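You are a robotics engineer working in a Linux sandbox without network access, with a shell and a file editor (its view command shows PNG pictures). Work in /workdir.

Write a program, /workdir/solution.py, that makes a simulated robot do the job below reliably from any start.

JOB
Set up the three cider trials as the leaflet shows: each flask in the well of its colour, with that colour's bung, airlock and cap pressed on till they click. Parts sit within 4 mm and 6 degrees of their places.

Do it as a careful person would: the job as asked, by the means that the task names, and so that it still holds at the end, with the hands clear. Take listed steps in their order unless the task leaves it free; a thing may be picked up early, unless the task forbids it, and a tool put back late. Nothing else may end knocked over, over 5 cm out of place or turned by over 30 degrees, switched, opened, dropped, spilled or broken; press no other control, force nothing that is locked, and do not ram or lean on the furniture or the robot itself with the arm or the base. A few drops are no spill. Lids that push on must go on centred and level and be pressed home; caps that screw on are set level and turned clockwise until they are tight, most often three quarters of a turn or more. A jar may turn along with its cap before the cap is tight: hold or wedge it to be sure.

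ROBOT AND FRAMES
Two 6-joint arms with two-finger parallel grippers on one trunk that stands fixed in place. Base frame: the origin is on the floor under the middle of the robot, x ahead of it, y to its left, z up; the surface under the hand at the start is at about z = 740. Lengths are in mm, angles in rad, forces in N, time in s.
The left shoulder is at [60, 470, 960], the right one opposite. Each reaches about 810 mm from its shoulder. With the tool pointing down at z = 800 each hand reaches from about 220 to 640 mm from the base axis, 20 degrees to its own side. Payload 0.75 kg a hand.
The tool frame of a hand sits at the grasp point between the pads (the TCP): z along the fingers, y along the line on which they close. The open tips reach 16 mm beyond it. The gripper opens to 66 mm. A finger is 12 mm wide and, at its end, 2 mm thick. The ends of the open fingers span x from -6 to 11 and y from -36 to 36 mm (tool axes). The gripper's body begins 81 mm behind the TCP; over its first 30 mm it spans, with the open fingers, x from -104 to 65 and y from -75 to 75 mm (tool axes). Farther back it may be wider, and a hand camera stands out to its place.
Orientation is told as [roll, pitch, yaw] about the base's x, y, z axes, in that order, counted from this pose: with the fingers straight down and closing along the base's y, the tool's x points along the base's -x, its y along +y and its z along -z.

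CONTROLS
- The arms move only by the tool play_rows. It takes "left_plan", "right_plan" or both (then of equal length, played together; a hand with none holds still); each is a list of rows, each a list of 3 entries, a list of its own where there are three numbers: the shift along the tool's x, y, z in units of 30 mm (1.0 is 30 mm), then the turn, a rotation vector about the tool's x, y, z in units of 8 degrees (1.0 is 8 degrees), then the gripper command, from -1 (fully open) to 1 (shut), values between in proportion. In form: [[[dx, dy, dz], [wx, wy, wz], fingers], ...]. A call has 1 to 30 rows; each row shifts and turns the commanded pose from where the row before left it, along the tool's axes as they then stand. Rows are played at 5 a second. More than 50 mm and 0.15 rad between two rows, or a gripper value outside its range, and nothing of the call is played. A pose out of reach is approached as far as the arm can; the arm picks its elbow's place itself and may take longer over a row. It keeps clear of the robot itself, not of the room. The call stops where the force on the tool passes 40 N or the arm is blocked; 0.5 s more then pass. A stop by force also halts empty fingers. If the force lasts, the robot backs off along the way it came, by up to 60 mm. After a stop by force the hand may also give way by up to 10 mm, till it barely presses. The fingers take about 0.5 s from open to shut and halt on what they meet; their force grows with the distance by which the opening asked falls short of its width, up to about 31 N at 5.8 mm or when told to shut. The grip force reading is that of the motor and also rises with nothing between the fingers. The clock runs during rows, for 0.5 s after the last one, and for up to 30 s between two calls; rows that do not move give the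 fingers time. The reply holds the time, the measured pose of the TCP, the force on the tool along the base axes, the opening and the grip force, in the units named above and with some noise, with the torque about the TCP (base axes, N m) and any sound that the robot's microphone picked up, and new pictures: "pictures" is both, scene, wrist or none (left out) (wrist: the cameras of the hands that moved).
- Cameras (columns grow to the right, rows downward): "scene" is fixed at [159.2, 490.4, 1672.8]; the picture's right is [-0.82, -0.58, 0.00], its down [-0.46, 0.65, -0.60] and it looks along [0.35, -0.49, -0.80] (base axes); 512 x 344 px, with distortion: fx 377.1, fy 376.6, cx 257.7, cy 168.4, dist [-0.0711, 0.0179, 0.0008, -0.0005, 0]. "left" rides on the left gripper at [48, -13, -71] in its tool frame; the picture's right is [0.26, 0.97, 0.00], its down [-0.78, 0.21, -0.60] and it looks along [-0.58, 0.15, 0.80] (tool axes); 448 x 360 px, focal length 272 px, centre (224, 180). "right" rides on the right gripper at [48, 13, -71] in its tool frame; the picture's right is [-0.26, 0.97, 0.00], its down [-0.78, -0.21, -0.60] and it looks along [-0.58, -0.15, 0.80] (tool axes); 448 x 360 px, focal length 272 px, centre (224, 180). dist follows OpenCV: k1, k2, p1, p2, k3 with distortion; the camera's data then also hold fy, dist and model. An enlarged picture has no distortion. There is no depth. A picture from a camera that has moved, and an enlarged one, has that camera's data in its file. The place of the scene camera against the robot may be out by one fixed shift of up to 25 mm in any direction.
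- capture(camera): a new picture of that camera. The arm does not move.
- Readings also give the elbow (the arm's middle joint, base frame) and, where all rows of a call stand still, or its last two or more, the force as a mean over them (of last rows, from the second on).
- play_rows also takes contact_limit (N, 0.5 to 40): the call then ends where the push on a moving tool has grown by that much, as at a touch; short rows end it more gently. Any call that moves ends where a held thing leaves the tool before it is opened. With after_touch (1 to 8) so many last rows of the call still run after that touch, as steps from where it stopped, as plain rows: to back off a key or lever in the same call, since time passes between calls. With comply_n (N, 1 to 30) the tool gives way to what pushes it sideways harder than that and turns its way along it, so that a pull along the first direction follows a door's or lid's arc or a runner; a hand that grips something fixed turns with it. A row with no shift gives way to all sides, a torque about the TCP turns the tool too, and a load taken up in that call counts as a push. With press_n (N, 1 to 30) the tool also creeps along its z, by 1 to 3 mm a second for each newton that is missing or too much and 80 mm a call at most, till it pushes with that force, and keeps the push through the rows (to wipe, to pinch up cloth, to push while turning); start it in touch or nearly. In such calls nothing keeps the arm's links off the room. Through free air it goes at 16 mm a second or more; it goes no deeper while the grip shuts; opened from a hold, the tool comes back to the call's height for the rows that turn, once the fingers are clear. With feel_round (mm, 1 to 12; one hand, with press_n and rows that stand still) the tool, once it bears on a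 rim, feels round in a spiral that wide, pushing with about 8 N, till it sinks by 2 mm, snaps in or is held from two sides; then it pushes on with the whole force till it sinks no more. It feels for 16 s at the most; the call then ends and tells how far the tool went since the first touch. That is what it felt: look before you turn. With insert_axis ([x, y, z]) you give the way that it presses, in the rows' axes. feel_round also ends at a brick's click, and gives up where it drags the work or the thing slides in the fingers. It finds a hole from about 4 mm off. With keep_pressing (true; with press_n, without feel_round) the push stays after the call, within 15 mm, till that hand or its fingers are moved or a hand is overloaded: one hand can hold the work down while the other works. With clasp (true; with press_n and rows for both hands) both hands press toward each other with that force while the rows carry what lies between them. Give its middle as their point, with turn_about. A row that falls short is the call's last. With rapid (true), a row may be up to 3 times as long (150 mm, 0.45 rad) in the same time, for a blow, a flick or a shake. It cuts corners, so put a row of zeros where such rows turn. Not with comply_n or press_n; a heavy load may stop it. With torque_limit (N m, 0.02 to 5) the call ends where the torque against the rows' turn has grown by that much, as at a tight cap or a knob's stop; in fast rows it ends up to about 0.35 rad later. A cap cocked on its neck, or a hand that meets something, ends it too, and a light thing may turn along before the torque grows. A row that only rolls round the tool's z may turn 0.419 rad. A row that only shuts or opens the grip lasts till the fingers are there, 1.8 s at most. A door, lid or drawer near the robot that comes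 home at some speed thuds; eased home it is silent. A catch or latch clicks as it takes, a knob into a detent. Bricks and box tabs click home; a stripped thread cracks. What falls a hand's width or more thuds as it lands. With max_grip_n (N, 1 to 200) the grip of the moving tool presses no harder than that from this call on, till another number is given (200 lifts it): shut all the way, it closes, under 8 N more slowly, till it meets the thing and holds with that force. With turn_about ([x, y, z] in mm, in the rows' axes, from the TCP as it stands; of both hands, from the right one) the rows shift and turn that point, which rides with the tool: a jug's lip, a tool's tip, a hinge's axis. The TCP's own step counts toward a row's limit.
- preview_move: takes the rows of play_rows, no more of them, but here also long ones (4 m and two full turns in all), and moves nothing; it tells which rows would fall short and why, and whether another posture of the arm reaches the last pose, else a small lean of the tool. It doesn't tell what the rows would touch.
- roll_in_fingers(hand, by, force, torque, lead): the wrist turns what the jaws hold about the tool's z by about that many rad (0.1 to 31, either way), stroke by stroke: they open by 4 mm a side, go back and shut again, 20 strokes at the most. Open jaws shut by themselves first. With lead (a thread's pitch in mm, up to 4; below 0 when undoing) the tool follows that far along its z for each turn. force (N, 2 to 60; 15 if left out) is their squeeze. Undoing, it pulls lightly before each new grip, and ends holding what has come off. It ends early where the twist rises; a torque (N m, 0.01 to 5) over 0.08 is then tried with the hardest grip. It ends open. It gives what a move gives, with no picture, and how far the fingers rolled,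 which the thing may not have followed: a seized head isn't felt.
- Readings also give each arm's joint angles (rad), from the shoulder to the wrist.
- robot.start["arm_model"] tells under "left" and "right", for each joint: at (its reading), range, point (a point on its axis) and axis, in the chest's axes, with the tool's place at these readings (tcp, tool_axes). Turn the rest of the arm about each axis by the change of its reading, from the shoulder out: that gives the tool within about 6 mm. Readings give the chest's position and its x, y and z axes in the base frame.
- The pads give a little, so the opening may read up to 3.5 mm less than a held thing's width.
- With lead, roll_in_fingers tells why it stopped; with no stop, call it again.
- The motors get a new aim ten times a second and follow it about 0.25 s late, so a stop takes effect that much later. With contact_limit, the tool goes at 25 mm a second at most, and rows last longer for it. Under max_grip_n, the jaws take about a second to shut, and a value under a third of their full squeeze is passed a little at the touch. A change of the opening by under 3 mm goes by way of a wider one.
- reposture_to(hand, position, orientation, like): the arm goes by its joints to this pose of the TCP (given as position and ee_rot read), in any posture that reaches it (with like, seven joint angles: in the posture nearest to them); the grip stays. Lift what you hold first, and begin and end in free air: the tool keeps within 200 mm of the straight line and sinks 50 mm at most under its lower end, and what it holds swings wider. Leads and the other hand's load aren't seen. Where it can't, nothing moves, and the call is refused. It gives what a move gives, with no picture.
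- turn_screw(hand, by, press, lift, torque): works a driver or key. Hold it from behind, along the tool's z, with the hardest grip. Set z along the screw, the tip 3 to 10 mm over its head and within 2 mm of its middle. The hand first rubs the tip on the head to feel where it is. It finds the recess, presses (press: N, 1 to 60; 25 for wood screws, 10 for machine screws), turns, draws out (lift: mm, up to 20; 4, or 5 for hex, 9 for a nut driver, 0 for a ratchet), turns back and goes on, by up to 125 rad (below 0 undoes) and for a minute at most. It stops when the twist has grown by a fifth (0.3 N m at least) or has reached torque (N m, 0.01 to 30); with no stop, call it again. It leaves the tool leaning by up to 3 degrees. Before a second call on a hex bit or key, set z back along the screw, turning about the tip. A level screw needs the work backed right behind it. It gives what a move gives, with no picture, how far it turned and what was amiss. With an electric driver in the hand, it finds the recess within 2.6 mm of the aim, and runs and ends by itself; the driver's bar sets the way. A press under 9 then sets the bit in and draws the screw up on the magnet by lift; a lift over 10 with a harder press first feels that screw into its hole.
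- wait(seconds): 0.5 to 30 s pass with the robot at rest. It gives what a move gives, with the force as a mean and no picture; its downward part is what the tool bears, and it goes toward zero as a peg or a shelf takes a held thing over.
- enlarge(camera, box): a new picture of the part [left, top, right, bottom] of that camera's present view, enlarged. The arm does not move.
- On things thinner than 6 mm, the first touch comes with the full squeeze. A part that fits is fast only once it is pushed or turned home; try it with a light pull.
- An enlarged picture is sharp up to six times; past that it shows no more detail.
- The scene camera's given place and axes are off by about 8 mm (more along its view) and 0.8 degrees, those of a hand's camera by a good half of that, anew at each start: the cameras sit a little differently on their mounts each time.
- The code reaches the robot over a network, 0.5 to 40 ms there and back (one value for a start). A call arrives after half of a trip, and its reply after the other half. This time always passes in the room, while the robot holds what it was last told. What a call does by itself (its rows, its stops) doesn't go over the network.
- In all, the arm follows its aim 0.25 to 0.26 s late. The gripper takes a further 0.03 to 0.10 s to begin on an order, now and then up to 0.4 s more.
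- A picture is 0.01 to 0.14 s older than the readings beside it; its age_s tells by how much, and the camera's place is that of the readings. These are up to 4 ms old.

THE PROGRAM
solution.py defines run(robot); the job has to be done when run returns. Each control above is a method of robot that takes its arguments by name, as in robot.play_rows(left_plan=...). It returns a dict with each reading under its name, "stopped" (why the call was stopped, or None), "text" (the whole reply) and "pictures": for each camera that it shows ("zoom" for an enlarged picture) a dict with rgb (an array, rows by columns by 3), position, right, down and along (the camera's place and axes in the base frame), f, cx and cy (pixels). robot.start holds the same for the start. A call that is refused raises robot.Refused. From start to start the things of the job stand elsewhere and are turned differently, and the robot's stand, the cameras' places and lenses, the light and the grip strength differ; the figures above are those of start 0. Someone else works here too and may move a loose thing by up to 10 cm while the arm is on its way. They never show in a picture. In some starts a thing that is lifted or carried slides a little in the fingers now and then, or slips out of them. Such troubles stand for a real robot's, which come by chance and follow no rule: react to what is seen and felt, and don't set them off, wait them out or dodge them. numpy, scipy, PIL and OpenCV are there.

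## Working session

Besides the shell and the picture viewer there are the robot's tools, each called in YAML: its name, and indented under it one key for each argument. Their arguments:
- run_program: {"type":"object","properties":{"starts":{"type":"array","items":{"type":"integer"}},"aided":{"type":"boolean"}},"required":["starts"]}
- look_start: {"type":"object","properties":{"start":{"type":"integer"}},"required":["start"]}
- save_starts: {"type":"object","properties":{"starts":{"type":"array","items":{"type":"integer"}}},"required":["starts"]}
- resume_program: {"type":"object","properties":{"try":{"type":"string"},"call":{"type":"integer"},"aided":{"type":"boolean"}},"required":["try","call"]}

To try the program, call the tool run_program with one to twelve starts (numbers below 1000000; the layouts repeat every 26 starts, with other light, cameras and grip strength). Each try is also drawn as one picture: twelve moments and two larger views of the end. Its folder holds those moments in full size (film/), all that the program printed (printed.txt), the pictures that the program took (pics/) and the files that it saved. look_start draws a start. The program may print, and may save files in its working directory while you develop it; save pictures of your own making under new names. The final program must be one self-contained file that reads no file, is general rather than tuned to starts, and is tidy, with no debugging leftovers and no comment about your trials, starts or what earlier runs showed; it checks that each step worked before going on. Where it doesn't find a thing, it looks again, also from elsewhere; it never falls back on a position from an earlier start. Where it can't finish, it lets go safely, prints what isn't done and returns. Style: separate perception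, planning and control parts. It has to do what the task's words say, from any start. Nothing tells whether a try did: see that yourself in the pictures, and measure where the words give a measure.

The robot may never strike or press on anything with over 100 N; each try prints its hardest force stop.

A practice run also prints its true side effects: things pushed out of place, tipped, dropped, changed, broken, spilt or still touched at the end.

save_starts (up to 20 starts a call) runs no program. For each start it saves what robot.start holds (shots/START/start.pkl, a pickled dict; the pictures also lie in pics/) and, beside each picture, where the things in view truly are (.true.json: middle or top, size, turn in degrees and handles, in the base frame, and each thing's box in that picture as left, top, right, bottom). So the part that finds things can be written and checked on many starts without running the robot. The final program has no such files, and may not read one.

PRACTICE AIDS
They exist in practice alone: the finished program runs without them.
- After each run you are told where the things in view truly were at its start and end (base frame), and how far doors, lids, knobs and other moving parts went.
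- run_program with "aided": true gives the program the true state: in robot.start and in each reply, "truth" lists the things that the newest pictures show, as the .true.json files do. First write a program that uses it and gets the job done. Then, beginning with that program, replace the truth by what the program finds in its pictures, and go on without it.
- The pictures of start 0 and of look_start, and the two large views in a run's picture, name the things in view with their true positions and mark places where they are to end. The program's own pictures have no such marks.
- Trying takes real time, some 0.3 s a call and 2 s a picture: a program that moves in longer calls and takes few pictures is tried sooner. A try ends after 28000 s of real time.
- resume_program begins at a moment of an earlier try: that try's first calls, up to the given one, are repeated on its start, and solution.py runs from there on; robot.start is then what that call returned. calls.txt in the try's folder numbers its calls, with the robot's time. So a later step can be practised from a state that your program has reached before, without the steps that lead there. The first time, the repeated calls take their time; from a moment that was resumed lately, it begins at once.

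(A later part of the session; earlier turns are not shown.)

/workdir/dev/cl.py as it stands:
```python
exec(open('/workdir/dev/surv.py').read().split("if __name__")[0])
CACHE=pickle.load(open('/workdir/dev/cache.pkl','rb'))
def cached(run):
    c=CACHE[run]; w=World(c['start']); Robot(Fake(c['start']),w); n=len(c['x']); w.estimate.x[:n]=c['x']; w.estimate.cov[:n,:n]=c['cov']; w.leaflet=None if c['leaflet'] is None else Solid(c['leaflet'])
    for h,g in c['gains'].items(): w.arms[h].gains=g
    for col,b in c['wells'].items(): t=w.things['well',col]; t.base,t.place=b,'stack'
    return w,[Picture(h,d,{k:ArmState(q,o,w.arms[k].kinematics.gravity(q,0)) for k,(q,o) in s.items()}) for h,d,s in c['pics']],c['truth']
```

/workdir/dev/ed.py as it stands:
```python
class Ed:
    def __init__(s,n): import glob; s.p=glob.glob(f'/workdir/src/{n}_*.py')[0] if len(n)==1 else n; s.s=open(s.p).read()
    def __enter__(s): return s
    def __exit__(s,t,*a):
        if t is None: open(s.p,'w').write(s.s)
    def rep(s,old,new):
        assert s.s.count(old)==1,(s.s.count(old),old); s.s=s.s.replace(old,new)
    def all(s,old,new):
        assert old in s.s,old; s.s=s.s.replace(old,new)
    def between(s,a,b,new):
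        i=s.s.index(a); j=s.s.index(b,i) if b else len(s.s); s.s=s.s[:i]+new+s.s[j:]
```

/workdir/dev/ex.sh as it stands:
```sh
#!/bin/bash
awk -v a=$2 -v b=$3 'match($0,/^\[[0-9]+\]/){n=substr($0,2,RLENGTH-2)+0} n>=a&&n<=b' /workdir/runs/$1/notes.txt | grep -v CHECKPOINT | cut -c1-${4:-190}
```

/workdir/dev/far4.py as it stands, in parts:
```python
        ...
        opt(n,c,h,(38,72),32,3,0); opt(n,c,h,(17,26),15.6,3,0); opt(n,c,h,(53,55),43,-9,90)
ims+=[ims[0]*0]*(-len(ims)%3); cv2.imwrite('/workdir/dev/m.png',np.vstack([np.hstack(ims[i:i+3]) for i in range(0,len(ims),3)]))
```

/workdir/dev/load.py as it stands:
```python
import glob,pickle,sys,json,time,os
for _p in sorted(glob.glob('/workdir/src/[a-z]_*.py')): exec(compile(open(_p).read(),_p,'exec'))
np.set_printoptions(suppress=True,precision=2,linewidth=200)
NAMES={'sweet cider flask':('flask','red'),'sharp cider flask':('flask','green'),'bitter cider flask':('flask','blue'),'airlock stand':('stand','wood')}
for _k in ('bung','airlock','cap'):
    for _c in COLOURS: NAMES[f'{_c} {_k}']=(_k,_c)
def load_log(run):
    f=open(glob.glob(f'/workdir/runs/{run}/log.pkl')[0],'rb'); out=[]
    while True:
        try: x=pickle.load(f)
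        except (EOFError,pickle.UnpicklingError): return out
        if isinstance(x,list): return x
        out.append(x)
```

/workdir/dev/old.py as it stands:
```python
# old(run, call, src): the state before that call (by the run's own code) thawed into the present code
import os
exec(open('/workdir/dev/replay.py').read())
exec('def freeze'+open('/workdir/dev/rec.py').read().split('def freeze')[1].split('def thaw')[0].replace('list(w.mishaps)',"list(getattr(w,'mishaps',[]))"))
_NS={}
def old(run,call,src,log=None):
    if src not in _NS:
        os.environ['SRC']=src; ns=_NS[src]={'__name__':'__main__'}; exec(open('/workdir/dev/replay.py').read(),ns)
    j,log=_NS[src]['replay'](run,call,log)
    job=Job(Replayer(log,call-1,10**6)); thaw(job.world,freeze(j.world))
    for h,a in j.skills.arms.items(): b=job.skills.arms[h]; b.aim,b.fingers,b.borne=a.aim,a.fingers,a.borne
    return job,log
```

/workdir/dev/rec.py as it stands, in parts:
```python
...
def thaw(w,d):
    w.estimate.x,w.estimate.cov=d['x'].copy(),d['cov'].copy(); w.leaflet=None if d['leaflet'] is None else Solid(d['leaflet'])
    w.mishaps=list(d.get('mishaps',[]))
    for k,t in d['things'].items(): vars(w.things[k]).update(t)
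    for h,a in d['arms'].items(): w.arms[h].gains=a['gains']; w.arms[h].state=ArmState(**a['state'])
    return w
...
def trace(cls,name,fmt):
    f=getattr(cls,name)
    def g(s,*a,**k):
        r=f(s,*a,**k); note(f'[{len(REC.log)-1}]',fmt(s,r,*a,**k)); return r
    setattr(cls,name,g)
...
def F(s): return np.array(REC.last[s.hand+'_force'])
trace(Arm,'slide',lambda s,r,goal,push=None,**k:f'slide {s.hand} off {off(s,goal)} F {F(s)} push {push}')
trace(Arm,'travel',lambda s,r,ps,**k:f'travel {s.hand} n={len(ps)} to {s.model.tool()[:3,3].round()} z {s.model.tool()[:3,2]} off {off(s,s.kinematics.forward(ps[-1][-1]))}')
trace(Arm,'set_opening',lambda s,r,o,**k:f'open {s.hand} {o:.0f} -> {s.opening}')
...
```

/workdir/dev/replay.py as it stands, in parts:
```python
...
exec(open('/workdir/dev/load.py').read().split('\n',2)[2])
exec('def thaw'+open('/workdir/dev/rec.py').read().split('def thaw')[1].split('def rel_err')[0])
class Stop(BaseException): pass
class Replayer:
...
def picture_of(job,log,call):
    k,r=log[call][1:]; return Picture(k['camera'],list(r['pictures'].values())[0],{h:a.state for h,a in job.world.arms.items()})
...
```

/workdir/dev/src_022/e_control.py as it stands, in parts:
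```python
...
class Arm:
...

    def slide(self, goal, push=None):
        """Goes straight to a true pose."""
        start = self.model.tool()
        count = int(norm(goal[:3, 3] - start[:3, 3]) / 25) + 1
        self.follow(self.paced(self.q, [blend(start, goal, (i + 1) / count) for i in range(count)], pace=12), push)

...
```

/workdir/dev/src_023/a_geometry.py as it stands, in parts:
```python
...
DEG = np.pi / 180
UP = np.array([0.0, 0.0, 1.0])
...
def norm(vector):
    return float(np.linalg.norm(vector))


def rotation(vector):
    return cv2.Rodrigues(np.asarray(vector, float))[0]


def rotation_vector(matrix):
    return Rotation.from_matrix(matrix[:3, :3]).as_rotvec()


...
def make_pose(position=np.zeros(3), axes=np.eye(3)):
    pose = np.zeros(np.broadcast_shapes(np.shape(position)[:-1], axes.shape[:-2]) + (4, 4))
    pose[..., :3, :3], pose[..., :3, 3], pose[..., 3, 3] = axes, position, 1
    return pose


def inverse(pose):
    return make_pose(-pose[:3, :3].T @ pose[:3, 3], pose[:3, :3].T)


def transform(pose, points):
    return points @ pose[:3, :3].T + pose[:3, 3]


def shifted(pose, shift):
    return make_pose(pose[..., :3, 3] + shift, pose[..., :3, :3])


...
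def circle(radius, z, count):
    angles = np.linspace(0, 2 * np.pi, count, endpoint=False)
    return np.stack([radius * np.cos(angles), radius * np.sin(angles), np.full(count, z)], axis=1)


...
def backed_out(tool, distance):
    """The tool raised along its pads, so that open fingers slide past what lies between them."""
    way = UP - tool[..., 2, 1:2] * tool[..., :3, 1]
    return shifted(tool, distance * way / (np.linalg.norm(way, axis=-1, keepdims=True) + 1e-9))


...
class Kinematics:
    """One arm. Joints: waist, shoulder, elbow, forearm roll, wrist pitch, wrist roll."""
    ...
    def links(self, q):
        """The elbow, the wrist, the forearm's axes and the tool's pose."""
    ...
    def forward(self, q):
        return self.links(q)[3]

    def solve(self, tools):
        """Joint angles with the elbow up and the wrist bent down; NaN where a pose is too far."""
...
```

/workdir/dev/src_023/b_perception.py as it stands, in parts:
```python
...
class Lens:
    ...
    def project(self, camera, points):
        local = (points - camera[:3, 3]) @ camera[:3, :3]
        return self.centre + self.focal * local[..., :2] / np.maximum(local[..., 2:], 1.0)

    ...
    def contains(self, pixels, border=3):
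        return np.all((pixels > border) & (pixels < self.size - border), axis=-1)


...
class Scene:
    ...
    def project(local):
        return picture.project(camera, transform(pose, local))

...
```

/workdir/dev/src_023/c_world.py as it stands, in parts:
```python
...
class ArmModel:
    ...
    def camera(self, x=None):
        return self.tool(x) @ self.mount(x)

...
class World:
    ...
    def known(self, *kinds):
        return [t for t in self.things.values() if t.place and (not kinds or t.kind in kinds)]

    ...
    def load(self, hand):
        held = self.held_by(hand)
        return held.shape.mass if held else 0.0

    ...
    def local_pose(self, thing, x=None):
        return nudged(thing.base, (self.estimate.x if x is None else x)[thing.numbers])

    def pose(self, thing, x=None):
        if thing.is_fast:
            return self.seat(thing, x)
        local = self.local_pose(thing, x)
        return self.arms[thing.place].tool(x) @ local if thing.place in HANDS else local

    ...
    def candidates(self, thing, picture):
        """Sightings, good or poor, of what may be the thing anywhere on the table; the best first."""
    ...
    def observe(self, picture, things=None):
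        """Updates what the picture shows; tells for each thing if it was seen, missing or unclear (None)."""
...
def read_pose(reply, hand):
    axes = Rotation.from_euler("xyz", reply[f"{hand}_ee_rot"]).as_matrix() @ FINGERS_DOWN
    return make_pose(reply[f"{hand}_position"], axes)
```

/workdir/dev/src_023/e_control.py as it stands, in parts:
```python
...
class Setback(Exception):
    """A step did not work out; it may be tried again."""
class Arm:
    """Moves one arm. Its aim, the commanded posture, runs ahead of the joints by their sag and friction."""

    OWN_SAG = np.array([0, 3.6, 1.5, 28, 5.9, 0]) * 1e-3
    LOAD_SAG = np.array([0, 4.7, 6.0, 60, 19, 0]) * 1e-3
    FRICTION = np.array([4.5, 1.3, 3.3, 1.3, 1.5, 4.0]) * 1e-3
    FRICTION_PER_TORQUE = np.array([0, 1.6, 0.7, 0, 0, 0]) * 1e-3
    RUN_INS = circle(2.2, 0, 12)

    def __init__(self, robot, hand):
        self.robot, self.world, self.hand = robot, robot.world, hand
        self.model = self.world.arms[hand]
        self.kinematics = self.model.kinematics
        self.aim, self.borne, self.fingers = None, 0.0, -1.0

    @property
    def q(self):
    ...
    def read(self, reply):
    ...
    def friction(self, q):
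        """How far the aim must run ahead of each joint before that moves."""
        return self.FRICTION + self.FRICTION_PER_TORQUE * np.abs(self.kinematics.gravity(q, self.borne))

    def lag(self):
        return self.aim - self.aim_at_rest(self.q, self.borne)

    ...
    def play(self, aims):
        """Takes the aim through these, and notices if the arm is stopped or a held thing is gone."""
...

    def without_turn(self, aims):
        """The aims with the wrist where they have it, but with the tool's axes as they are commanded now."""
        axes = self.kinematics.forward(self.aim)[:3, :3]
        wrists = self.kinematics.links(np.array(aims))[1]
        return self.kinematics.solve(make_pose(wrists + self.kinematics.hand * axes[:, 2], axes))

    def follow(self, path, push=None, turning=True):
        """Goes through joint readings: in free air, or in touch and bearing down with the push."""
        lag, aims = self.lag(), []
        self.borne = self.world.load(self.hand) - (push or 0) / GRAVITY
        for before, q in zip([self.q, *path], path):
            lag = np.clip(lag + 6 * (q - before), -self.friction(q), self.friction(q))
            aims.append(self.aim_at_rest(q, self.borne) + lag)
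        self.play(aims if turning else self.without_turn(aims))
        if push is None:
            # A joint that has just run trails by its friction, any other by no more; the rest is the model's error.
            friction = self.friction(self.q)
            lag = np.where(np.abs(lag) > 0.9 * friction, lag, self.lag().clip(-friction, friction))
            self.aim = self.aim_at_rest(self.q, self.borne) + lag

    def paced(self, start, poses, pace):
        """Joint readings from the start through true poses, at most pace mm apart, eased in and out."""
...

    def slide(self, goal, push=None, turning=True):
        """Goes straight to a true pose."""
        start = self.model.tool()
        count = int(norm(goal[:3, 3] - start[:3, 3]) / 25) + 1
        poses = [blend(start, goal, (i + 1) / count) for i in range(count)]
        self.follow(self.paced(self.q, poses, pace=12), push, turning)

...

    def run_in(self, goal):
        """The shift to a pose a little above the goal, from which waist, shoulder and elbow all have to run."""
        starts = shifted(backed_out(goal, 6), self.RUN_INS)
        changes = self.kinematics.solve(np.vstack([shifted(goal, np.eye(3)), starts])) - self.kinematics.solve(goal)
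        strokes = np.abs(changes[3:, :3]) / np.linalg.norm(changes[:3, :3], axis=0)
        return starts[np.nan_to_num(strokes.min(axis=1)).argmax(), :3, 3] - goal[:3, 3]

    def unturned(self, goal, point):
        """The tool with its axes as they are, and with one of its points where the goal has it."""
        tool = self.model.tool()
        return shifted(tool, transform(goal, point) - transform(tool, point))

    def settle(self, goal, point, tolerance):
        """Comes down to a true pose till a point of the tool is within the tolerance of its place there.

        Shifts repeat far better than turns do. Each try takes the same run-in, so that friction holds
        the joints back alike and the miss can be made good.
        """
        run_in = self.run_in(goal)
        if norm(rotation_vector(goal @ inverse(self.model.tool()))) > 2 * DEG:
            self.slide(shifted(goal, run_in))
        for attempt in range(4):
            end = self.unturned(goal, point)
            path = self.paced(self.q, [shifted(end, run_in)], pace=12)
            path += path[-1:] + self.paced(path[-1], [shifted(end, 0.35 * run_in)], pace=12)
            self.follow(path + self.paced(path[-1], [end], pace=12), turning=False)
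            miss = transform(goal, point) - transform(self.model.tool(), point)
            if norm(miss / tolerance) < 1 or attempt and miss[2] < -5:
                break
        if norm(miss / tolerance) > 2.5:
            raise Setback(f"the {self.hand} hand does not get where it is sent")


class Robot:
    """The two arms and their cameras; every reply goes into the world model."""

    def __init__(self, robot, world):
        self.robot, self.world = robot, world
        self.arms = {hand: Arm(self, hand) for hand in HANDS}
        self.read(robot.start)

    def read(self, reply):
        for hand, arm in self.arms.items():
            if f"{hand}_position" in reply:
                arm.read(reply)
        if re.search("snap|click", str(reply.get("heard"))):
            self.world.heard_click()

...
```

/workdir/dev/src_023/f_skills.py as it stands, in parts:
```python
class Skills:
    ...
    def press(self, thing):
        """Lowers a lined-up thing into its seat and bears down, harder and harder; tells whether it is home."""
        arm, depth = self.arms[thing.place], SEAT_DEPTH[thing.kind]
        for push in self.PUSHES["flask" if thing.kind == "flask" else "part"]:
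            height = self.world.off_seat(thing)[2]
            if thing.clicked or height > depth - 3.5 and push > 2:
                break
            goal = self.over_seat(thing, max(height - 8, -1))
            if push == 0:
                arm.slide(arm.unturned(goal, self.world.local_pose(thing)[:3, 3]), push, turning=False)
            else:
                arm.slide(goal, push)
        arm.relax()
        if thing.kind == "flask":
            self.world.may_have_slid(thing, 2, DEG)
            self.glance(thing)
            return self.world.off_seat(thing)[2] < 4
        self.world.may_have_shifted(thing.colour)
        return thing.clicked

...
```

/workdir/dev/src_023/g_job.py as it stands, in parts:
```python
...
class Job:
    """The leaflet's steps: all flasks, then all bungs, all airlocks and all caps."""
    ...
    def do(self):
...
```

```bash
cd /workdir; cat > /tmp/a.py <<'E'
exec(open('/workdir/dev/load.py').read())
def show(run,h,a,b):
    log=load_log(run); st=log[0][2]; k=Kinematics(st['arm_model'][h],np.array(st['chest position'])); T=None
    for i in range(a-1,b+1):
        n,kw,r=log[i]
        if n!='play_rows' or h+'_position' not in r: 
            if T is None and h+'_position' in r: T=read_pose(r,h)
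            continue
        N=read_pose(r,h)
        if T is not None and h+'_plan' in kw:
            C=T.copy(); qs=[]
            for d,w,g in kw[h+'_plan']: C=C@make_pose(np.array(d)*30,rotation(np.array(w)*8*DEG)); qs.append((k.solve(C)-k.solve(T))*1e3)
            q0,q1=k.solve(T),k.solve(N); qs=np.array(qs)
            print(i,'cmd',(C-T)[:3,3].round(1),'act',(N-T)[:3,3].round(1),'| dq cmd',qs[-1,[0,1,2,4]].round(),'act',((q1-q0)*1e3)[[0,1,2,4]].round(),'| s',qs[:,1].round()[:7],'e',qs[:,2].round()[:7])
        T=N
import sys
np.set_printoptions(suppress=True,linewidth=220)
show('023_start26','left',180,184); show('023_start37','left',263,267); show('023_start37','right',180,184); show('023_start26','left',211,214)
E
python /tmp/a.py
```

```text
181 cmd [-0.3  1.5 -8.9] act [ 2.5 -0.7 -2.8] | dq cmd [  2.   4.  22. -27.] act [  2.   4.   7. -25.] | s [1. 1. 3. 4. 4.] e [-6. -6. 18. 22. 22.]
182 cmd [-3.9  3.1  3.3] act [-5.7  4.1 -6.2] | dq cmd [ -0. -23.  31.  -8.] act [ -1. -14.  43. -17.] | s [-55. -55. -35. -23. -23.] e [16. 16. 26. 31. 31.]
183 cmd [ 4.5 -3.  -0.8] act [ 5.7 -4.3  8.6] | dq cmd [  1.  22. -38.  16.] act [  1.  11. -45.  20.] | s [18. 18. 20. 22. 22.] e [-66. -66. -42. -38. -38.]
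184 cmd [-4.   3.6  0.6] act [-4.3  4.1 -6.6] | dq cmd [  0. -22.  38. -16.] act [  0. -10.  36. -14.] | s [-54. -54. -33. -22. -22.] e [23. 23. 33. 38. 38.]
264 cmd [ 0.4 -0.5 -6.7] act [ 4.6 -3.8  1.9] | dq cmd [ -0.  10.   5. -15.] act [ -0.  10. -17. -14.] | s [ 5.  5.  8. 10. 10.] e [-22. -22.   1.   5.   5.]
265 cmd [-5.4  4.3 -2.1] act [-5.   3.2 -2.2] | dq cmd [ -0. -24.  51. -27.] act [ -1. -20.  45. -25.] | s [-61. -61. -37. -24. -24.] e [37. 37. 46. 51. 51.]
266 cmd [ 0.4  1.  -4.1] act [ 0.2  1.6 -4.8] | dq cmd [  2.   4.   7. -11.] act [  2.   3.  12. -14.] | s [-34. -34. -10.   4.   4.] e [-21. -21.   3.   7.   7.]
267 cmd [-0.3 -0.3  4.8] act [-2.6  0.4  3.4] | dq cmd [-1. -6. -6. 12.] act [ -2. -12.   8.   5.] | s [-43. -43. -19.  -6.  -6.] e [-35. -35. -11.  -6.  -6.]
181 cmd [ 2.4 -5.8 -3.8] act [-0.5 -3.1 -6. ] | dq cmd [-11.  -5.  22. -18.] act [ -4.  -1.  20. -13.] | s [-33. -33. -15.  -5.  -5.] e [ 6.  6. 16. 22. 22.]
182 cmd [ 0.9  1.9 -2.1] act [0.9 3.5 0.1] | dq cmd [  1.  10. -12.   2.] act [  4.  11. -19.   5.] | s [ 7.  7.  9. 10. 10.] e [-41. -41. -17. -12. -12.]
183 cmd [-1.7 -2.9  7.8] act [-2.8 -4.5 -3.4] | dq cmd [ -2. -21.  13.   8.] act [-3. -7. 19.  5.] | s [-48. -48. -31. -21. -21.] e [-3. -3.  7. 13. 13.]
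184 cmd [ 4.9  4.8 -4.7] act [5.1 5.7 6.8] | dq cmd [  1.  34. -46.  13.] act [  2.  15. -45.  13.] | s [31. 31. 32. 34. 34.] e [-76. -76. -51. -46. -46.]
212 cmd [-6.8 -1.5 20.9] act [-3.7  3.3 -1.6] | dq cmd [-10. -29. -14.  44.] act [  0.   8. -17.  42.] | s [ 18.  18. -24. -29. -29.] e [-62. -62. -27. -14. -14.]
213 cmd [ 6.7 -7.  -0.6] act [ 5.7 -5.9 -8. ] | dq cmd [  -1.   75. -143.   67.] act [  -2.   86. -141.   70.] | s [ 85. 131. 131.  81.  75.  75.] e [-109. -205. -205. -161. -143. -143.]
214 cmd [ 2.3 -2.4  6.8] act [  1.5  -2.5 -17. ] | dq cmd [ -0.  38. -97.  58.] act [  -2.   98. -141.   77.] | s [ 72. 104. 104.  47.  38.  38.] e [ -95. -178. -178. -122.  -97.  -97.]
```

```bash
cd /workdir; cat > dev/sst.py <<'E'
import re,sys,glob,numpy as np
from collections import defaultdict
for pre in sys.argv[1:]:
    S=defaultdict(list); P=defaultdict(list)
    for f in sorted(glob.glob(f'/workdir/runs/{pre}_start*/notes.txt')):
        cur=[];ctx='';first=False
        for l in open(f):
            m=re.match(r'\[(\d+)\] settle \w+ miss \[(.*?)\].*bend (\S+)',l)
            if m: cur.append(np.array(m[2].split(),float)); first=True; continue
            if cur: S[ctx].append(cur); cur=[]
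            m=re.match(r'\[(\d+)\] slide \w+ off \[(.*?)\].*push 0$',l)
            if m and first: P[ctx].append(np.hypot(*np.array(m[2].split(),float)[:2])); first=False
            m=re.match(r'(take|put_home) \w+ (\w+)',l)
            if m: ctx=m[1]+(' flask' if m[2]=='flask' else ' part')
    for k,v in sorted(S.items()):
        print(pre,k,len(v),'attempts',np.bincount([len(c) for c in v])[1:],' '.join(f'#{i+1} med {np.median(x):.1f} p90 {np.percentile(x,90):.1f}' for i in range(4) if (x:=[np.linalg.norm(c[i]) for c in v if len(c)>i])), ('| press side med %.1f p90 %.1f'%(np.median(P[k]),np.percentile(P[k],90)) if P[k] else ''))
E
python dev/sst.py 022 023; dev/ex.sh 023_start38 112 124; dev/ex.sh 023_start41 138 149;  dev/ex.sh 023_start30 103 116; dev/ex.sh 023_start37 566 575
```

```text
022 put_home flask 13 attempts [3 3 2 5] #1 med 2.3 p90 4.1 #2 med 2.1 p90 3.2 #3 med 1.9 p90 3.0 #4 med 3.0 p90 5.2 | press side med 0.8 p90 1.2
022 put_home part 35 attempts [10 14  4  7] #1 med 1.8 p90 4.2 #2 med 1.2 p90 2.4 #3 med 1.5 p90 2.5 #4 med 1.5 p90 3.4 | press side med 0.6 p90 1.5
022 take flask 17 attempts [14  2  1] #1 med 1.3 p90 2.0 #2 med 1.7 p90 2.8 #3 med 1.6 p90 1.6 
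022 take part 49 attempts [28 17  1  3] #1 med 1.6 p90 3.3 #2 med 1.6 p90 2.7 #3 med 2.1 p90 3.5 #4 med 1.6 p90 1.7 
023 put_home flask 29 attempts [ 5  7  7 10] #1 med 4.2 p90 9.3 #2 med 1.9 p90 4.2 #3 med 1.7 p90 6.3 #4 med 2.6 p90 3.9 | press side med 0.9 p90 5.1
023 put_home part 74 attempts [10 47 11  6] #1 med 3.0 p90 6.6 #2 med 0.9 p90 2.2 #3 med 1.2 p90 1.9 #4 med 0.9 p90 1.7 | press side med 0.8 p90 3.1
023 take flask 38 attempts [31  5  0  2] #1 med 1.3 p90 2.6 #2 med 1.4 p90 2.3 #3 med 2.2 p90 2.4 #4 med 1.7 p90 1.8 
023 take part 99 attempts [52 35  4  8] #1 med 1.8 p90 4.1 #2 med 1.3 p90 5.4 #3 med 2.9 p90 7.3 #4 med 4.6 p90 7.8 
[112] slide left off [-0.3  -0.7   0.05] [-0.03 -0.16  0.22] F [ 0.1  0.2 -2.3] push None
[113] open left 66 -> 66.1
=== install green flask t=338s
[114] travel right n=1 to [ 432. -586.  854.] z [ 0.01 -0.   -1.  ] off [1.54 1.17 2.31] [-0.03 -0.58  0.25]
[115] around right gf+
[116] close right green flask=True  green flask: est-true [-5.05 -0.74  0.07] tilt est 0.1 true 0 over seat [ -23.03 -469.81   -9.85]
take green flask right cost 0.11 widths [36 36] sq True q [-0.32  0.47  1.61  0.01  0.89 -0.06] open 66 at [ 518. -620.  740.] z [ 0.17 -0.05 -0.98]
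[117] open right 66 -> 66.0
[118] travel right n=2 to [ 520. -621.  897.] z [ 0.16 -0.04 -0.99] off [-1.91 -0.5  -3.6 ] [ 0.17  0.58 -0.05]
[119] slide right off [ 1.29 -1.74  1.56] [-0.11 -0.47 -0.24] F [ 1.3 -0.8  1.1] push None
[120] settle right miss [ 0.32 -0.15  0.26] F [ 0.3 -1.1  1.7] bend 1.42
[121] open right 0 -> 0.1
[122] open right 66 -> 65.9
[122] SETBACK in take: the fingers shut to 0 mm and not on the green flask
[123] slide right off [-1.51  0.93 -0.93] [ 0.08  0.38 -0.09] F [-1.1 -1.1 -2.2] push None
=== install green flask t=350s
[124] travel right n=2 to [ 445. -567.  853.] z [ 0.01 -0.   -1.  ] off [ 2.89 -0.4   1.11] [-0.06 -0.45  0.03]
[138] around left gw+ bw- gf+ rf+ bc+
[139] close left red flask=True  red flask: est-true [ 2.25 -0.21  0.32] tilt est 0.1 true 0 over seat [-194.85 -111.42   -9.19]
take red flask left cost 0.10 widths [36 36] sq True q [-1.1   0.66  1.25  0.    1.14 -0.04] open 66 at [300.  -0. 740.] z [ 0.04 -0.08 -1.  ]
[140] open left 66 -> 65.9
[141] travel left n=2 to [303.  -0. 901.] z [ 0.04 -0.08 -1.  ] off [0.32 3.41 0.91] [ 0.06  0.25 -0.2 ]
[142] slide left off [ 1.83 -2.91  3.8 ] [-0.37 -0.05  0.1 ] F [ 0.5 -1.   1.9] push None
[143] settle left miss [-2.18 -1.52 -1.2 ] F [-0.7  0.3  0.3] bend 1.07
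[144] settle left miss [-0.96  0.52  1.79] F [-0.3 -0.3  1.3] bend 1.08
[145] settle left miss [ 0.8  -0.01 -1.9 ] F [0.1 0.5 0.8] bend 1.07
[146] settle left miss [ 0.83 -0.46  1.29] F [ 0.4 -0.5  1.2] bend 1.06
[147] open left 0 -> 0.1
[148] open left 66 -> 65.8
[148] SETBACK in take: the fingers shut to 0 mm and not on the red flask
[149] slide left off [ 1.92 -0.25 -0.53] [-0.12 -0.38  0.11] F [ 1.8 -4.5 -0.3] push None
=== install red flask t=329s
[103] open left 66 -> 66.2
[104] travel left n=2 to [274. -93. 900.] z [ 0.13 -0.32 -0.94] off [ 2.26  0.25 -1.42] [ 0.02 -0.11 -0.1 ]
[105] slide left off [1.02 0.83 1.45] [-0.11  0.08  0.07] F [-0.2 -0.2  2. ] push None
[106] settle left miss [-2.13 -1.31  0.33] F [ 0.  -0.9  1.6] bend 0.95
[107] settle left miss [ 0.87 -0.1   1.12] F [-0.5 -0.7  1.3] bend 0.95
[108] open left 0 -> 34.3
[109] SETBACK in take: the red flask slipped out of the fingers
[110] open left 66 -> 66.0
=== install red flask t=271s
[111] travel left n=1 to [ 242.  300. 1001.] z [ 0.   -0.11 -0.99] off [1.79 0.5  0.92] [-1.13 -0.43  0.06]
[112] around left bw- gf+ rf+ bf+ gb+ bb+ ra+ bc+
[113] travel left n=1 to [257.   3. 851.] z [-0.  0. -1.] off [-0.01  0.18  1.38] [0.02 0.12 0.07]
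[114] around left rf+ bf+ gb+
[115] close left red flask=True  red flask: est-true [1.69 0.93 0.03] tilt est 0.1 true 0 over seat [-226.03 -199.81   -9.87]
take red flask left cost 0.28 widths [36 36] sq True q [-1.17  0.76  1.11 -0.16  0.95  0.48] open 66 at [270. -89. 740.] z [ 0.   -0.34 -0.94]
[116] open left 66 -> 66.0
[566] close right green cap=True | green bung=True  green cap: est-true [-0.97 -2.48 -1.56] tilt est 0.3 true 3 over seat [-2.37 -0.21 15.3 ] true rel [-2. -2. 53.] est rel [-2.27 -0.32 51.3
[567] settle left miss [-1.55  1.71 -0.24] F [ 5.4 -5.3  0.1] bend 0.69
[568] settle left miss [2.08 0.74 1.35] F [ 5.2 -5.7  0.5] bend 0.66
[569] settle left miss [-1.11 -0.73 -0.37] F [ 5.8 -7.3  0.3] bend 0.67
[570] settle left miss [-0.1  -0.31 -0.4 ] F [ 5.1 -7.4 -1.9] bend 0.67
[571] slide left off [ 1.08 -2.43  6.57] [-0.9  -0.94 -0.28] F [ 2.5 -2.6  0.4] push 0
[572] slide left off [-1.68  0.85  6.02] [ 0.3   0.04 -0.1 ] F [ 5.2 -6.3  3.2] push 0
[573] slide left off [ 0.47 -1.37  7.43] [-0.56 -0.44 -0.18] F [-3.   1.9  5.7] push 2
[574] relax left F [-1.9  2.1 -1.1]
press green cap False [-0.37 -0.92  8.98]
[575] slide left off [-0.73 -0.08 -1.2 ] [ 0.22  0.37 -0.22] F [-0.6 -0.2 -2. ] push None
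```

```bash
cd /workdir; cat > /tmp/e.py <<'E'
exec(open('/workdir/dev/ed.py').read())
with Ed('e') as e:
    e.rep('''    RUN_INS = circle(2.2, 0, 12)
''','')
    e.between('    def without_turn','        lag, aims = self.lag()','''    def without_turn(self, aims, point):
        """Aims with the tool's axes as they are commanded now, which take the point where the given ones do."""
        axes = self.kinematics.forward(self.aim)[:3, :3]
        _, wrists, _, tools = self.kinematics.links(np.array(aims))
        poses = make_pose(wrists + self.kinematics.hand * axes[:, 2], axes)
        return self.kinematics.solve(shifted(poses, transform(tools[-1], point) - transform(poses[-1], point)))

    def follow(self, path, push=None, point=None):
        """Goes through joint readings: in free air, or in touch and bearing down with the push.

        If only a point of the tool matters, the rows are mere shifts, which repeat far better than turns.
        """
''')
    e.rep('self.play(aims if turning else self.without_turn(aims))','self.play(aims if point is None else self.without_turn(aims, point))')
    e.rep('def slide(self, goal, push=None, turning=True):','def slide(self, goal, push=None):')
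    e.rep('self.follow(self.paced(self.q, poses, pace=12), push, turning)','self.follow(self.paced(self.q, poses, pace=12), push)')
    e.between('    def run_in(self','class Robot','''    def unturned(self, goal, point):
        """The tool with its axes as they are, and with one of its points where the goal has it."""
        tool = self.model.tool()
        return shifted(tool, transform(goal, point) - transform(tool, point))

    def shift(self, goal, point, push):
        """Takes a point of the tool to where the goal has it."""
        self.follow(self.paced(self.q, [self.unturned(goal, point)], pace=12), push, point)

    def run_in(self, goal):
        """The shift to a pose a little above the goal, from which waist, shoulder and elbow all have
        some way to run, the last two in the sense in which they would go on downwards."""
        size = 2.0 if self.borne > 0.2 else 1.0
        starts = shifted(backed_out(goal, 6 * size), circle(2.2 * size, 0, 24))
        q = self.kinematics.solve(goal)
        strokes = ((q - self.kinematics.solve(starts)) / self.friction(q))[:, :3]
        strokes *= np.sign(q - self.kinematics.solve(shifted(goal, UP)))[:3] * [0, 1, 1] + [1, 0, 0]
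        strokes[:, 0] = np.abs(strokes[:, 0])
        return starts[np.nan_to_num(strokes.min(axis=1), nan=-9).argmax(), :3, 3] - goal[:3, 3]

    def settle(self, goal, point, tolerance):
        """Comes down to a true pose till a point of the tool is within the tolerance of its place there.

        Each try takes the same run-in, so that friction holds the joints back alike and the miss can be made good.
        """
        run_in = self.run_in(goal)
        if norm(rotation_vector(goal @ inverse(self.model.tool()))) > 2 * DEG:
            self.slide(shifted(goal, run_in))
        for attempt in range(4):
            end, path = self.unturned(goal, point), [self.q]
            for share in (1, 1, 0.6, 0.25, 0):
                path += self.paced(path[-1], [shifted(end, share * run_in)], pace=12)
            self.follow(path[1:], point=point)
            miss = transform(goal, point) - transform(self.model.tool(), point)
            if norm(miss / tolerance) < 1 or attempt and miss[2] < -5:
                break
        if norm(miss / tolerance) > 2.5:
            raise Setback(f"the {self.hand} hand does not get where it is sent")


''')
with Ed('f') as e:
    e.rep('''                arm.slide(arm.unturned(goal, self.world.local_pose(thing)[:3, 3]), push, turning=False)''','''                arm.shift(goal, self.world.local_pose(thing)[:3, 3], push)''')
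with Ed('/workdir/dev/rec.py') as e:
    e.rep("trace(Arm,'travel'","trace(Arm,'shift',lambda s,r,goal,point,push:f'slide {s.hand} off {transform(s.model.tool(),point)-transform(goal,point)} F {F(s)} push {push}')\ntrace(Arm,'travel'")
E
python /tmp/e.py; cat > /tmp/a.py <<'E'
exec(open('/workdir/dev/load.py').read())
for run,name,a,b in (('023_start38','sharp cider flask',113,128),('023_start41','red',0,0),('023_start41','sweet cider flask',137,153),('023_start30','sweet cider flask',103,113)):
    if not b: continue
    log=load_log(run); last=None
    for i in range(a,b):
        for t in log[i][2].get('truth') or []:
            if t['name']==name and t['centre']!=last: last=t['centre']; print(run,i,log[i][0],t['centre'],t['tilt'])
log=load_log('023_start30'); print(log[109][2]['text'][:900])
E
python /tmp/a.py; grep -n -A8 "forward blue cap" runs/023_start35/notes.txt | cut -c1-200 | head -20; grep -n "===" runs/023_start35/notes.txt | head -8;  grep -n "take red airlock" runs/023_start37/notes.txt | cut -c1-220; dev/ex.sh 023_start37 136 152
```

```text
023_start38 113 play_rows [523.0, -619.0, 805.0] 0
023_start38 118 play_rows [455.0, -645.0, 805.0] 0
023_start41 137 play_rows [298.0, 0.0, 805.0] 0
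023_start41 141 play_rows [315.0, 50.0, 805.0] 0
023_start30 103 play_rows [269.0, -91.0, 805.0] 0
023_start30 109 play_rows [268.0, -90.0, 805.0] 0
clock: 189.8
left_position: [271.6, -95.5, 921.5]
left_ee_rot: [-0.001, -0.391, -1.216]
left_force: [0.0, -1.0, -1.6]
left_moment: [0.01, -0.03, 0.01]
left_opening: 0.1
left_gripper_force: 20.9
left_joint angles: [1.211, 0.668, 0.0, 1.079, 0.003, 1.005, -0.007]
left_elbow: [143.1, 250.3, 1155.2]
right_position: [323.1, -497.7, 1059.6]
right_ee_rot: [0.023, 0.019, -0.035]
right_force: [1.6, 0.4, 0.9]
right_moment: [0.0, -0.01, -0.02]
right_opening: 65.9
right_gripper_force: 0.0
right_joint angles: [-0.12, -0.297, 0.0, 1.885, 0.021, 1.576, -0.087]
right_elbow: [28.1, -468.1, 1262.1]
left joints allow a turn about the tool's z of: [2.967, -2.967]
chest position: [-0.1, 0.1, 960.0]
chest axes: [[1.0, 0.0, 0.0], [0.0, 1.0, 0.0], [0.0, 0.0, 1.0]]
36:=== forward green airlock t=179s
57:=== forward red airlock t=231s
85:=== forward blue airlock t=331s
115:=== install green flask t=407s
152:=== install red flask t=465s
208:=== install blue flask t=569s
243:=== install green bung t=621s
280:=== install red bung t=706s
52:take red airlock left cost 8.85 widths [32.   42.39] sq False q [-0.47  1.2   0.81 -1.02  0.65 -2.11] open 54 at [610. 122. 756.] z [ 0.29 -0.73 -0.63]
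67:take red airlock left cost 9.00 widths [32.   42.39] sq False q [-0.48  1.19  0.81 -1.02  0.61  1.06] open 54 at [610. 122. 756.] z [ 0.32 -0.72 -0.62]
84:take red airlock left cost 11.59 widths [15.6  16.51] sq False q [-0.4   1.17  0.81 -0.89  0.87  1.15] open 27 at [608. 121. 756.] z [ 0.14 -0.7  -0.7 ]
99:take red airlock left cost 9.95 widths [15.6 15.6] sq False q [-0.4   1.19  0.74 -0.77  0.93 -1.91] open 26 at [611. 122. 756.] z [ 0.11 -0.65 -0.75]
116:take red airlock left cost 8.81 widths [15.6 15.6] sq False q [-0.37  1.2   0.79 -1.03  0.91  1.68] open 28 at [619. 122. 756.] z [ 0.12 -0.77 -0.62]
133:take red airlock left cost 9.18 widths [15.6 15.6] sq False q [-0.4   1.15  0.87 -0.92  0.8  -1.45] open 26 at [619. 122. 756.] z [ 0.19 -0.7  -0.69]
150:take red airlock left cost 7.79 widths [15.6 15.6] sq False q [-0.52  1.2   0.59 -0.22  0.95  1.15] open 26 at [624. 123. 756.] z [ 0.25 -0.36 -0.9 ]
535:take red airlock left cost 0.42 widths [32 32] sq True q [ 0.17  1.06  1.05 -0.21  1.78 -0.33] open 66 at [421. 468. 756.] z [-0.63 -0.32 -0.71]
[136] slide left off [-10.5  -10.46  -9.59] [ 0.39  0.87 -1.48] F [ 5.3 -1.7 -2.3] push None
[137] slide left off [-2.89 -3.85 -0.35] [-0.2   0.27 -0.32] F [ 3.8 -0.4 -2. ] push None
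[138] open left 66 -> 65.1
=== forward red airlock t=489s
[140] travel left n=2 to [624. 102. 809.] z [ 0.48 -0.12 -0.87] off [ 1.19  0.25 -0.86] [ 0.31 -0.05  0.08]
[141] around left rw+ ra+
[142] close left red airlock=True  red airlock: est-true [ 0.3  -6.19  0.92] tilt est 88.7 true 90 over seat [  79.28   67.51 -124.77] true rel [-104. -172.    2.] est rel [-105.93 -172.11  
take red airlock left cost 7.79 widths [15.6 15.6] sq False q [-0.52  1.2   0.59 -0.22  0.95  1.15] open 26 at [624. 123. 756.] z [ 0.25 -0.36 -0.9 ]
[143] open left 26 -> 25.4
[144] travel left n=2 to [615. 100. 807.] z [ 0.26 -0.36 -0.9 ] off [ 0.18 -1.25 -0.02] [-0.04 -0.26 -0.18]
[146] slide left off [-1.47  2.29 -0.87] [0.06 0.49 0.04] F [-7.2  3.6  2.5] push None
[148] settle left miss [ 2.14 -0.    1.67] F [-7.7  5.5  1.9] bend 0.34
[149] settle left miss [0.94 2.08 2.87] F [-4.8  3.7  4.4] bend 0.39
[150] settle left miss [1.77 1.57 2.2 ] F [-5.4  4.   4.3] bend 0.38
[151] settle left miss [2.94 0.7  0.98] F [-3.9  4.   5. ] bend 0.39
[152] open left 0 -> 14.6
```

```bash
cd /workdir; grep -l "layouts.pkl" dev/*.py /tmp/*.py; python - <<'E'
import pickle,json,glob
C=pickle.load(open('/workdir/dev/layouts.pkl','rb')); print(sorted(C), list(C[0]['things'])[:20])
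import numpy as np
for n in (0,9,12): print(n,[C[n]['things']['well',c][:3,3].round() for c in ('red','green','blue')],C[n]['leaflet'].round()[[0,1,2,3]].tolist())
for n in (6,10,11,14,15,18,19,21,22,24,25):
    names={}
    for f in glob.glob(f'/workdir/shots/{n}/**/*.true.json',recursive=True):
        T=json.load(open(f)); T=T if isinstance(T,list) else T.get('things',T)
        for t in T: names[t['name']]=t
    print(n,len(names),[k for k in names if not any(w in k for w in ('bung','cap','flask')) and not k.endswith(' airlock')])
print(names['red airlock'])
E
```

```text
dev/mklay.py
dev/sim1.py
[0, 1, 2, 3, 4, 5, 7, 8, 9, 12, 13, 16, 17, 20, 23] [('well', 'green'), ('well', 'red'), ('well', 'blue'), ('flask', 'red'), ('flask', 'green'), ('flask', 'blue'), ('bung', 'red'), ('airlock', 'red'), ('cap', 'red'), ('bung', 'green'), ('airlock', 'green'), ('cap', 'green'), ('bung', 'blue'), ('airlock', 'blue'), ('cap', 'blue'), ('stand', 'wood')]
0 [array([545.,  60., 772.]), array([545., -50., 772.]), array([ 546., -160.,  772.])] [[715.0, -241.0, 740.0], [707.0, 203.0, 740.0], [908.0, -238.0, 740.0], [900.0, 207.0, 740.0]]
9 [array([495., 110., 772.]), array([495.,   0., 772.]), array([ 494., -110.,  772.])] [[681.0, -164.0, 740.0], [715.0, 271.0, 740.0], [873.0, -179.0, 740.0], [908.0, 256.0, 740.0]]
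12 [array([545., -41., 772.]), array([ 545., -150.,  772.]), array([ 544., -260.,  772.])] [[817.0, -305.0, 740.0], [699.0, 107.0, 740.0], [1003.0, -252.0, 740.0], [884.0, 160.0, 740.0]]
6 12 []
10 12 ['airlock stand']
11 13 ['airlock stand']
14 13 ['airlock stand']
15 14 ['airlock stand', 'cider trial leaflet']
18 14 ['airlock stand', 'cider trial leaflet']
19 13 ['airlock stand']
21 12 ['airlock stand']
22 13 ['airlock stand']
24 13 ['airlock stand']
25 14 ['airlock stand', 'cider trial leaflet']
{'name': 'red airlock', 'centre': [350.0, 490.0, 756.0], 'size': [32.0, 31.0, 76.0], 'yaw': -49.0, 'tilt': 90, 'foot_top_z': [740.0, 771.0], 'box': [347, 23, 382, 88]}
```

```bash
cd /workdir; grep -h "^survey" runs/023_start*/notes.txt | cut -c1-150; grep -n "bc[+-]" runs/023_start35/notes.txt | cut -c1-120 | head; grep -n -A14 "install blue cap" runs/023_start35/notes.txt | cut -c1-150 | head -30; cat dev/mklay.py
```

```text
survey 12 73s rf:5 gf:4 bf:4 rb:6 ra:7@0 rc:6 gb:7 ga:5@1 gc:8 bb:5 ba:6@-0 bc:6 ws:7 True
survey 12 82s rf:2 gf:2 bf:2 rb:1 ra:1@0 rc:1 gb:1 ga:1@-0 gc:1 bb:2 ba:13@-17 bc:1 ws:2 True
survey 25 172s rf:8 gf:8 bf:8 rb:8 ra:8@1 rc:8 gb:8 ga:8@-0 gc:8 bb:8 ba:7@-1 blue cap:MISSING ws:8 True
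survey 12 63s rf:4 gf:5 bf:5 rb:6 ra:7@-1 rc:2 gb:7 ga:4@-0 gc:4 bb:2 ba:2@-0 bc:2 ws:6 True
survey 12 62s rf:5 gf:6 bf:5 rb:3 ra:3@-1 rc:3 gb:2 ga:4@-1 gc:3 bb:4 ba:5 bc:4 ws:3 True
survey 12 72s rf:4 gf:5 bf:4 rb:7 ra:6@-2 rc:6 gb:7 ga:6@3 gc:4 bb:6 ba:5@-1 bc:5 ws:7 True
survey 12 72s rf:4 gf:2 bf:3 rb:3 ra:2@0 rc:2 gb:2 ga:5@0 gc:1 bb:2 ba:10@13 bc:1 ws:3 True
survey 12 77s rf:1 gf:2 bf:2 rb:5 ra:5@0 rc:5 gb:3 ga:5@0 gc:2 bb:5 ba:6@0 bc:4 ws:5 True
60:[76] around left gw+ rw+ ra+ ba+ bc+
64:[81] around right gw+ rw+ rb+ ra+ ba+ bc+
88:[105] around left ba- bc+
91:[109] around right gw+ rw+ bw+ rc+ bc+ ws+
93:[112] around right gf+ rb+ bc+
95:[115] around left gw+ rw+ gf+ rf+ rb+ ba+ gc+ bc+ ws+
97:[117] around left rb+ ba+ bc+
224:[228] around left gw+ rw+ bw+ gf+ rf+ bf+ bc+
227:[231] around left gw+ rw+ bw+ gf+ rf+ bf+ bc+
283:[281] around left gf+ rf+ bf+ rb+ bc+
542:=== install blue cap t=1211s
543-CHECKPOINT 518_blue_cap after call 518
544-[518] SETBACK in install: no hand can bring the blue cap to its place
545:=== install blue cap t=1214s
546-CHECKPOINT 518_blue_cap after call 518
547-[518] SETBACK in install: no hand can bring the blue cap to its place
548:=== install blue cap t=1218s
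549-CHECKPOINT 518_blue_cap after call 518
550-[518] SETBACK in install: no hand can bring the blue cap to its place
551:=== install blue cap t=1221s
552-CHECKPOINT 518_blue_cap after call 518
553-[518] SETBACK in install: no hand can bring the blue cap to its place
554:=== install blue cap t=1225s
555-CHECKPOINT 518_blue_cap after call 518
556-[518] SETBACK in install: no hand can bring the blue cap to its place
557:=== install blue cap t=1228s
558-CHECKPOINT 518_blue_cap after call 518
559-[518] SETBACK in install: no hand can bring the blue cap to its place
560:=== install blue cap t=1231s
561-CHECKPOINT 518_blue_cap after call 518
562-[518] SETBACK in install: no hand can bring the blue cap to its place
563-[519] travel left n=1 to [ 332.  499. 1056.] z [-0. -0. -1.] off [ 2.35 -1.1  -4.2 ] [-0.21  0.   -0.28]
564-[520] travel right n=1 to [ 329. -499. 1055.] z [ 0.  0. -1.] off [-1.2   0.78 -5.45] [ 0.23 -0.17 -0.03]
565-END 1248s cpu 153s 521 calls; relay ga | relay ra | relay ba | relay rf | 518:no hand can bring the blue cap to its place | 518:no hand can bring 
exec(open('/workdir/dev/cl.py').read())
out={}
for run in CACHE:
    w,pics,truth=cached(run); w.review(pics); L={}
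    errs=[transform(w.pose(w.things[NAMES[n]]),UP*w.things[NAMES[n]].shape.height/2)-t['centre'] for n,t in truth.items() if n in NAMES and w.things[NAMES[n]].place]
    e=np.median(errs,axis=0)*[1,1,0]
    for t in w.known('well'): L['well',t.colour]=resting_pose('well',w.pose(t)[:3,3]-e)
    for n,t in truth.items():
        if n not in NAMES: continue
        th=w.things[NAMES[n]]; c=np.array(t['centre'])
        if th.kind=='airlock':
            if t['tilt']<45: P=make_pose(c-38*UP)
            else:
                az=azimuth_of(w.pose(th)[:3,2]) if th.place else (t['yaw']-90)*DEG
                P=make_pose(c-38*lying(az)[:,2],lying(az))
        elif th.kind=='stand': P=resting_pose('stand',c,t['yaw']*DEG)
        else: P=resting_pose(th.kind,c)
        L[NAMES[n]]=P
    if w.leaflet: out[int(run.split('start')[1])]=dict(things=L,leaflet=w.leaflet.corners-e)
pickle.dump(out,open('/workdir/dev/layouts.pkl','wb'))
```

```bash
cd /workdir; cat > /tmp/v.py <<'E'
exec(open('/workdir/dev/old.py').read())
run='023_start35'; log=load_log(run); cp=pickle.load(open(f'runs/{run}/cp_survey.pkl','rb')); job=Job(Replayer(log,0,10**6)); w=job.world; thaw(w,cp['world']); t=w.things['cap','blue']; ims=[]
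for i in range(1,60):
    n,k,r=log[i]; job.skills.robot.read(r)
    if n in('capture','enlarge'):
        p=picture_of(job,log,i); w.observe(p,w.known('well','flask','stand')); cam=w.arms[p.hand].camera(); px=p.project(cam,np.array([569,69,750.])+[-5,5,0])
        if p.contains(px,10):
            c=w.candidates(t,p); print(i,n,cam[:3,3].round(),[(s.pose[:3,3].round().tolist(),round(float(s.match),2),round(float(s.in_sight),2),round(float(s.swelling),2),bool(s.convincing)) for s in c[:2]])
            u,v=px.astype(int); im=np.pad(p.rgb[...,::-1],((50,50),(50,50),(0,0)))[v:v+100,u:u+100]; im=cv2.resize(im,None,fx=2,fy=2,interpolation=cv2.INTER_CUBIC); cv2.putText(im,str(i),(3,15),0,.5,(0,0,255),1); ims.append(im)
ims=ims[:12]; ims+=[ims[0]*0]*(-len(ims)%6); cv2.imwrite('/workdir/dev/m.png',np.vstack([np.hstack(ims[i:i+6]) for i in range(0,len(ims),6)]))
E
OMP_NUM_THREADS=1 python /tmp/v.py
```

```text
6 capture [ 292.  370. 1141.] []
8 capture [ 277.   90. 1065.] []
12 capture [ 370.  218. 1138.] [([578.0, 68.0, 739.0], 1.0, 0.41, -0.99, False), ([562.0, 80.0, 769.0], 0.93, 0.64, -2.11, False)]
22 capture [ 205.  -26. 1074.] []
26 capture [ 300. -357. 1072.] []
34 capture [ 217.  269. 1070.] []
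51 capture [ 530.  398. 1086.] []
53 capture [ 403. -183. 1049.] [([577.0, 70.0, 739.0], 1.0, 0.39, -0.74, False), ([560.0, 46.0, 768.0], 0.79, 0.67, -2.25, False)]
54 enlarge [ 403. -183. 1049.] [([579.0, 71.0, 737.0], 0.96, 0.39, -2.48, False)]
56 capture [371.  73. 878.] []
```

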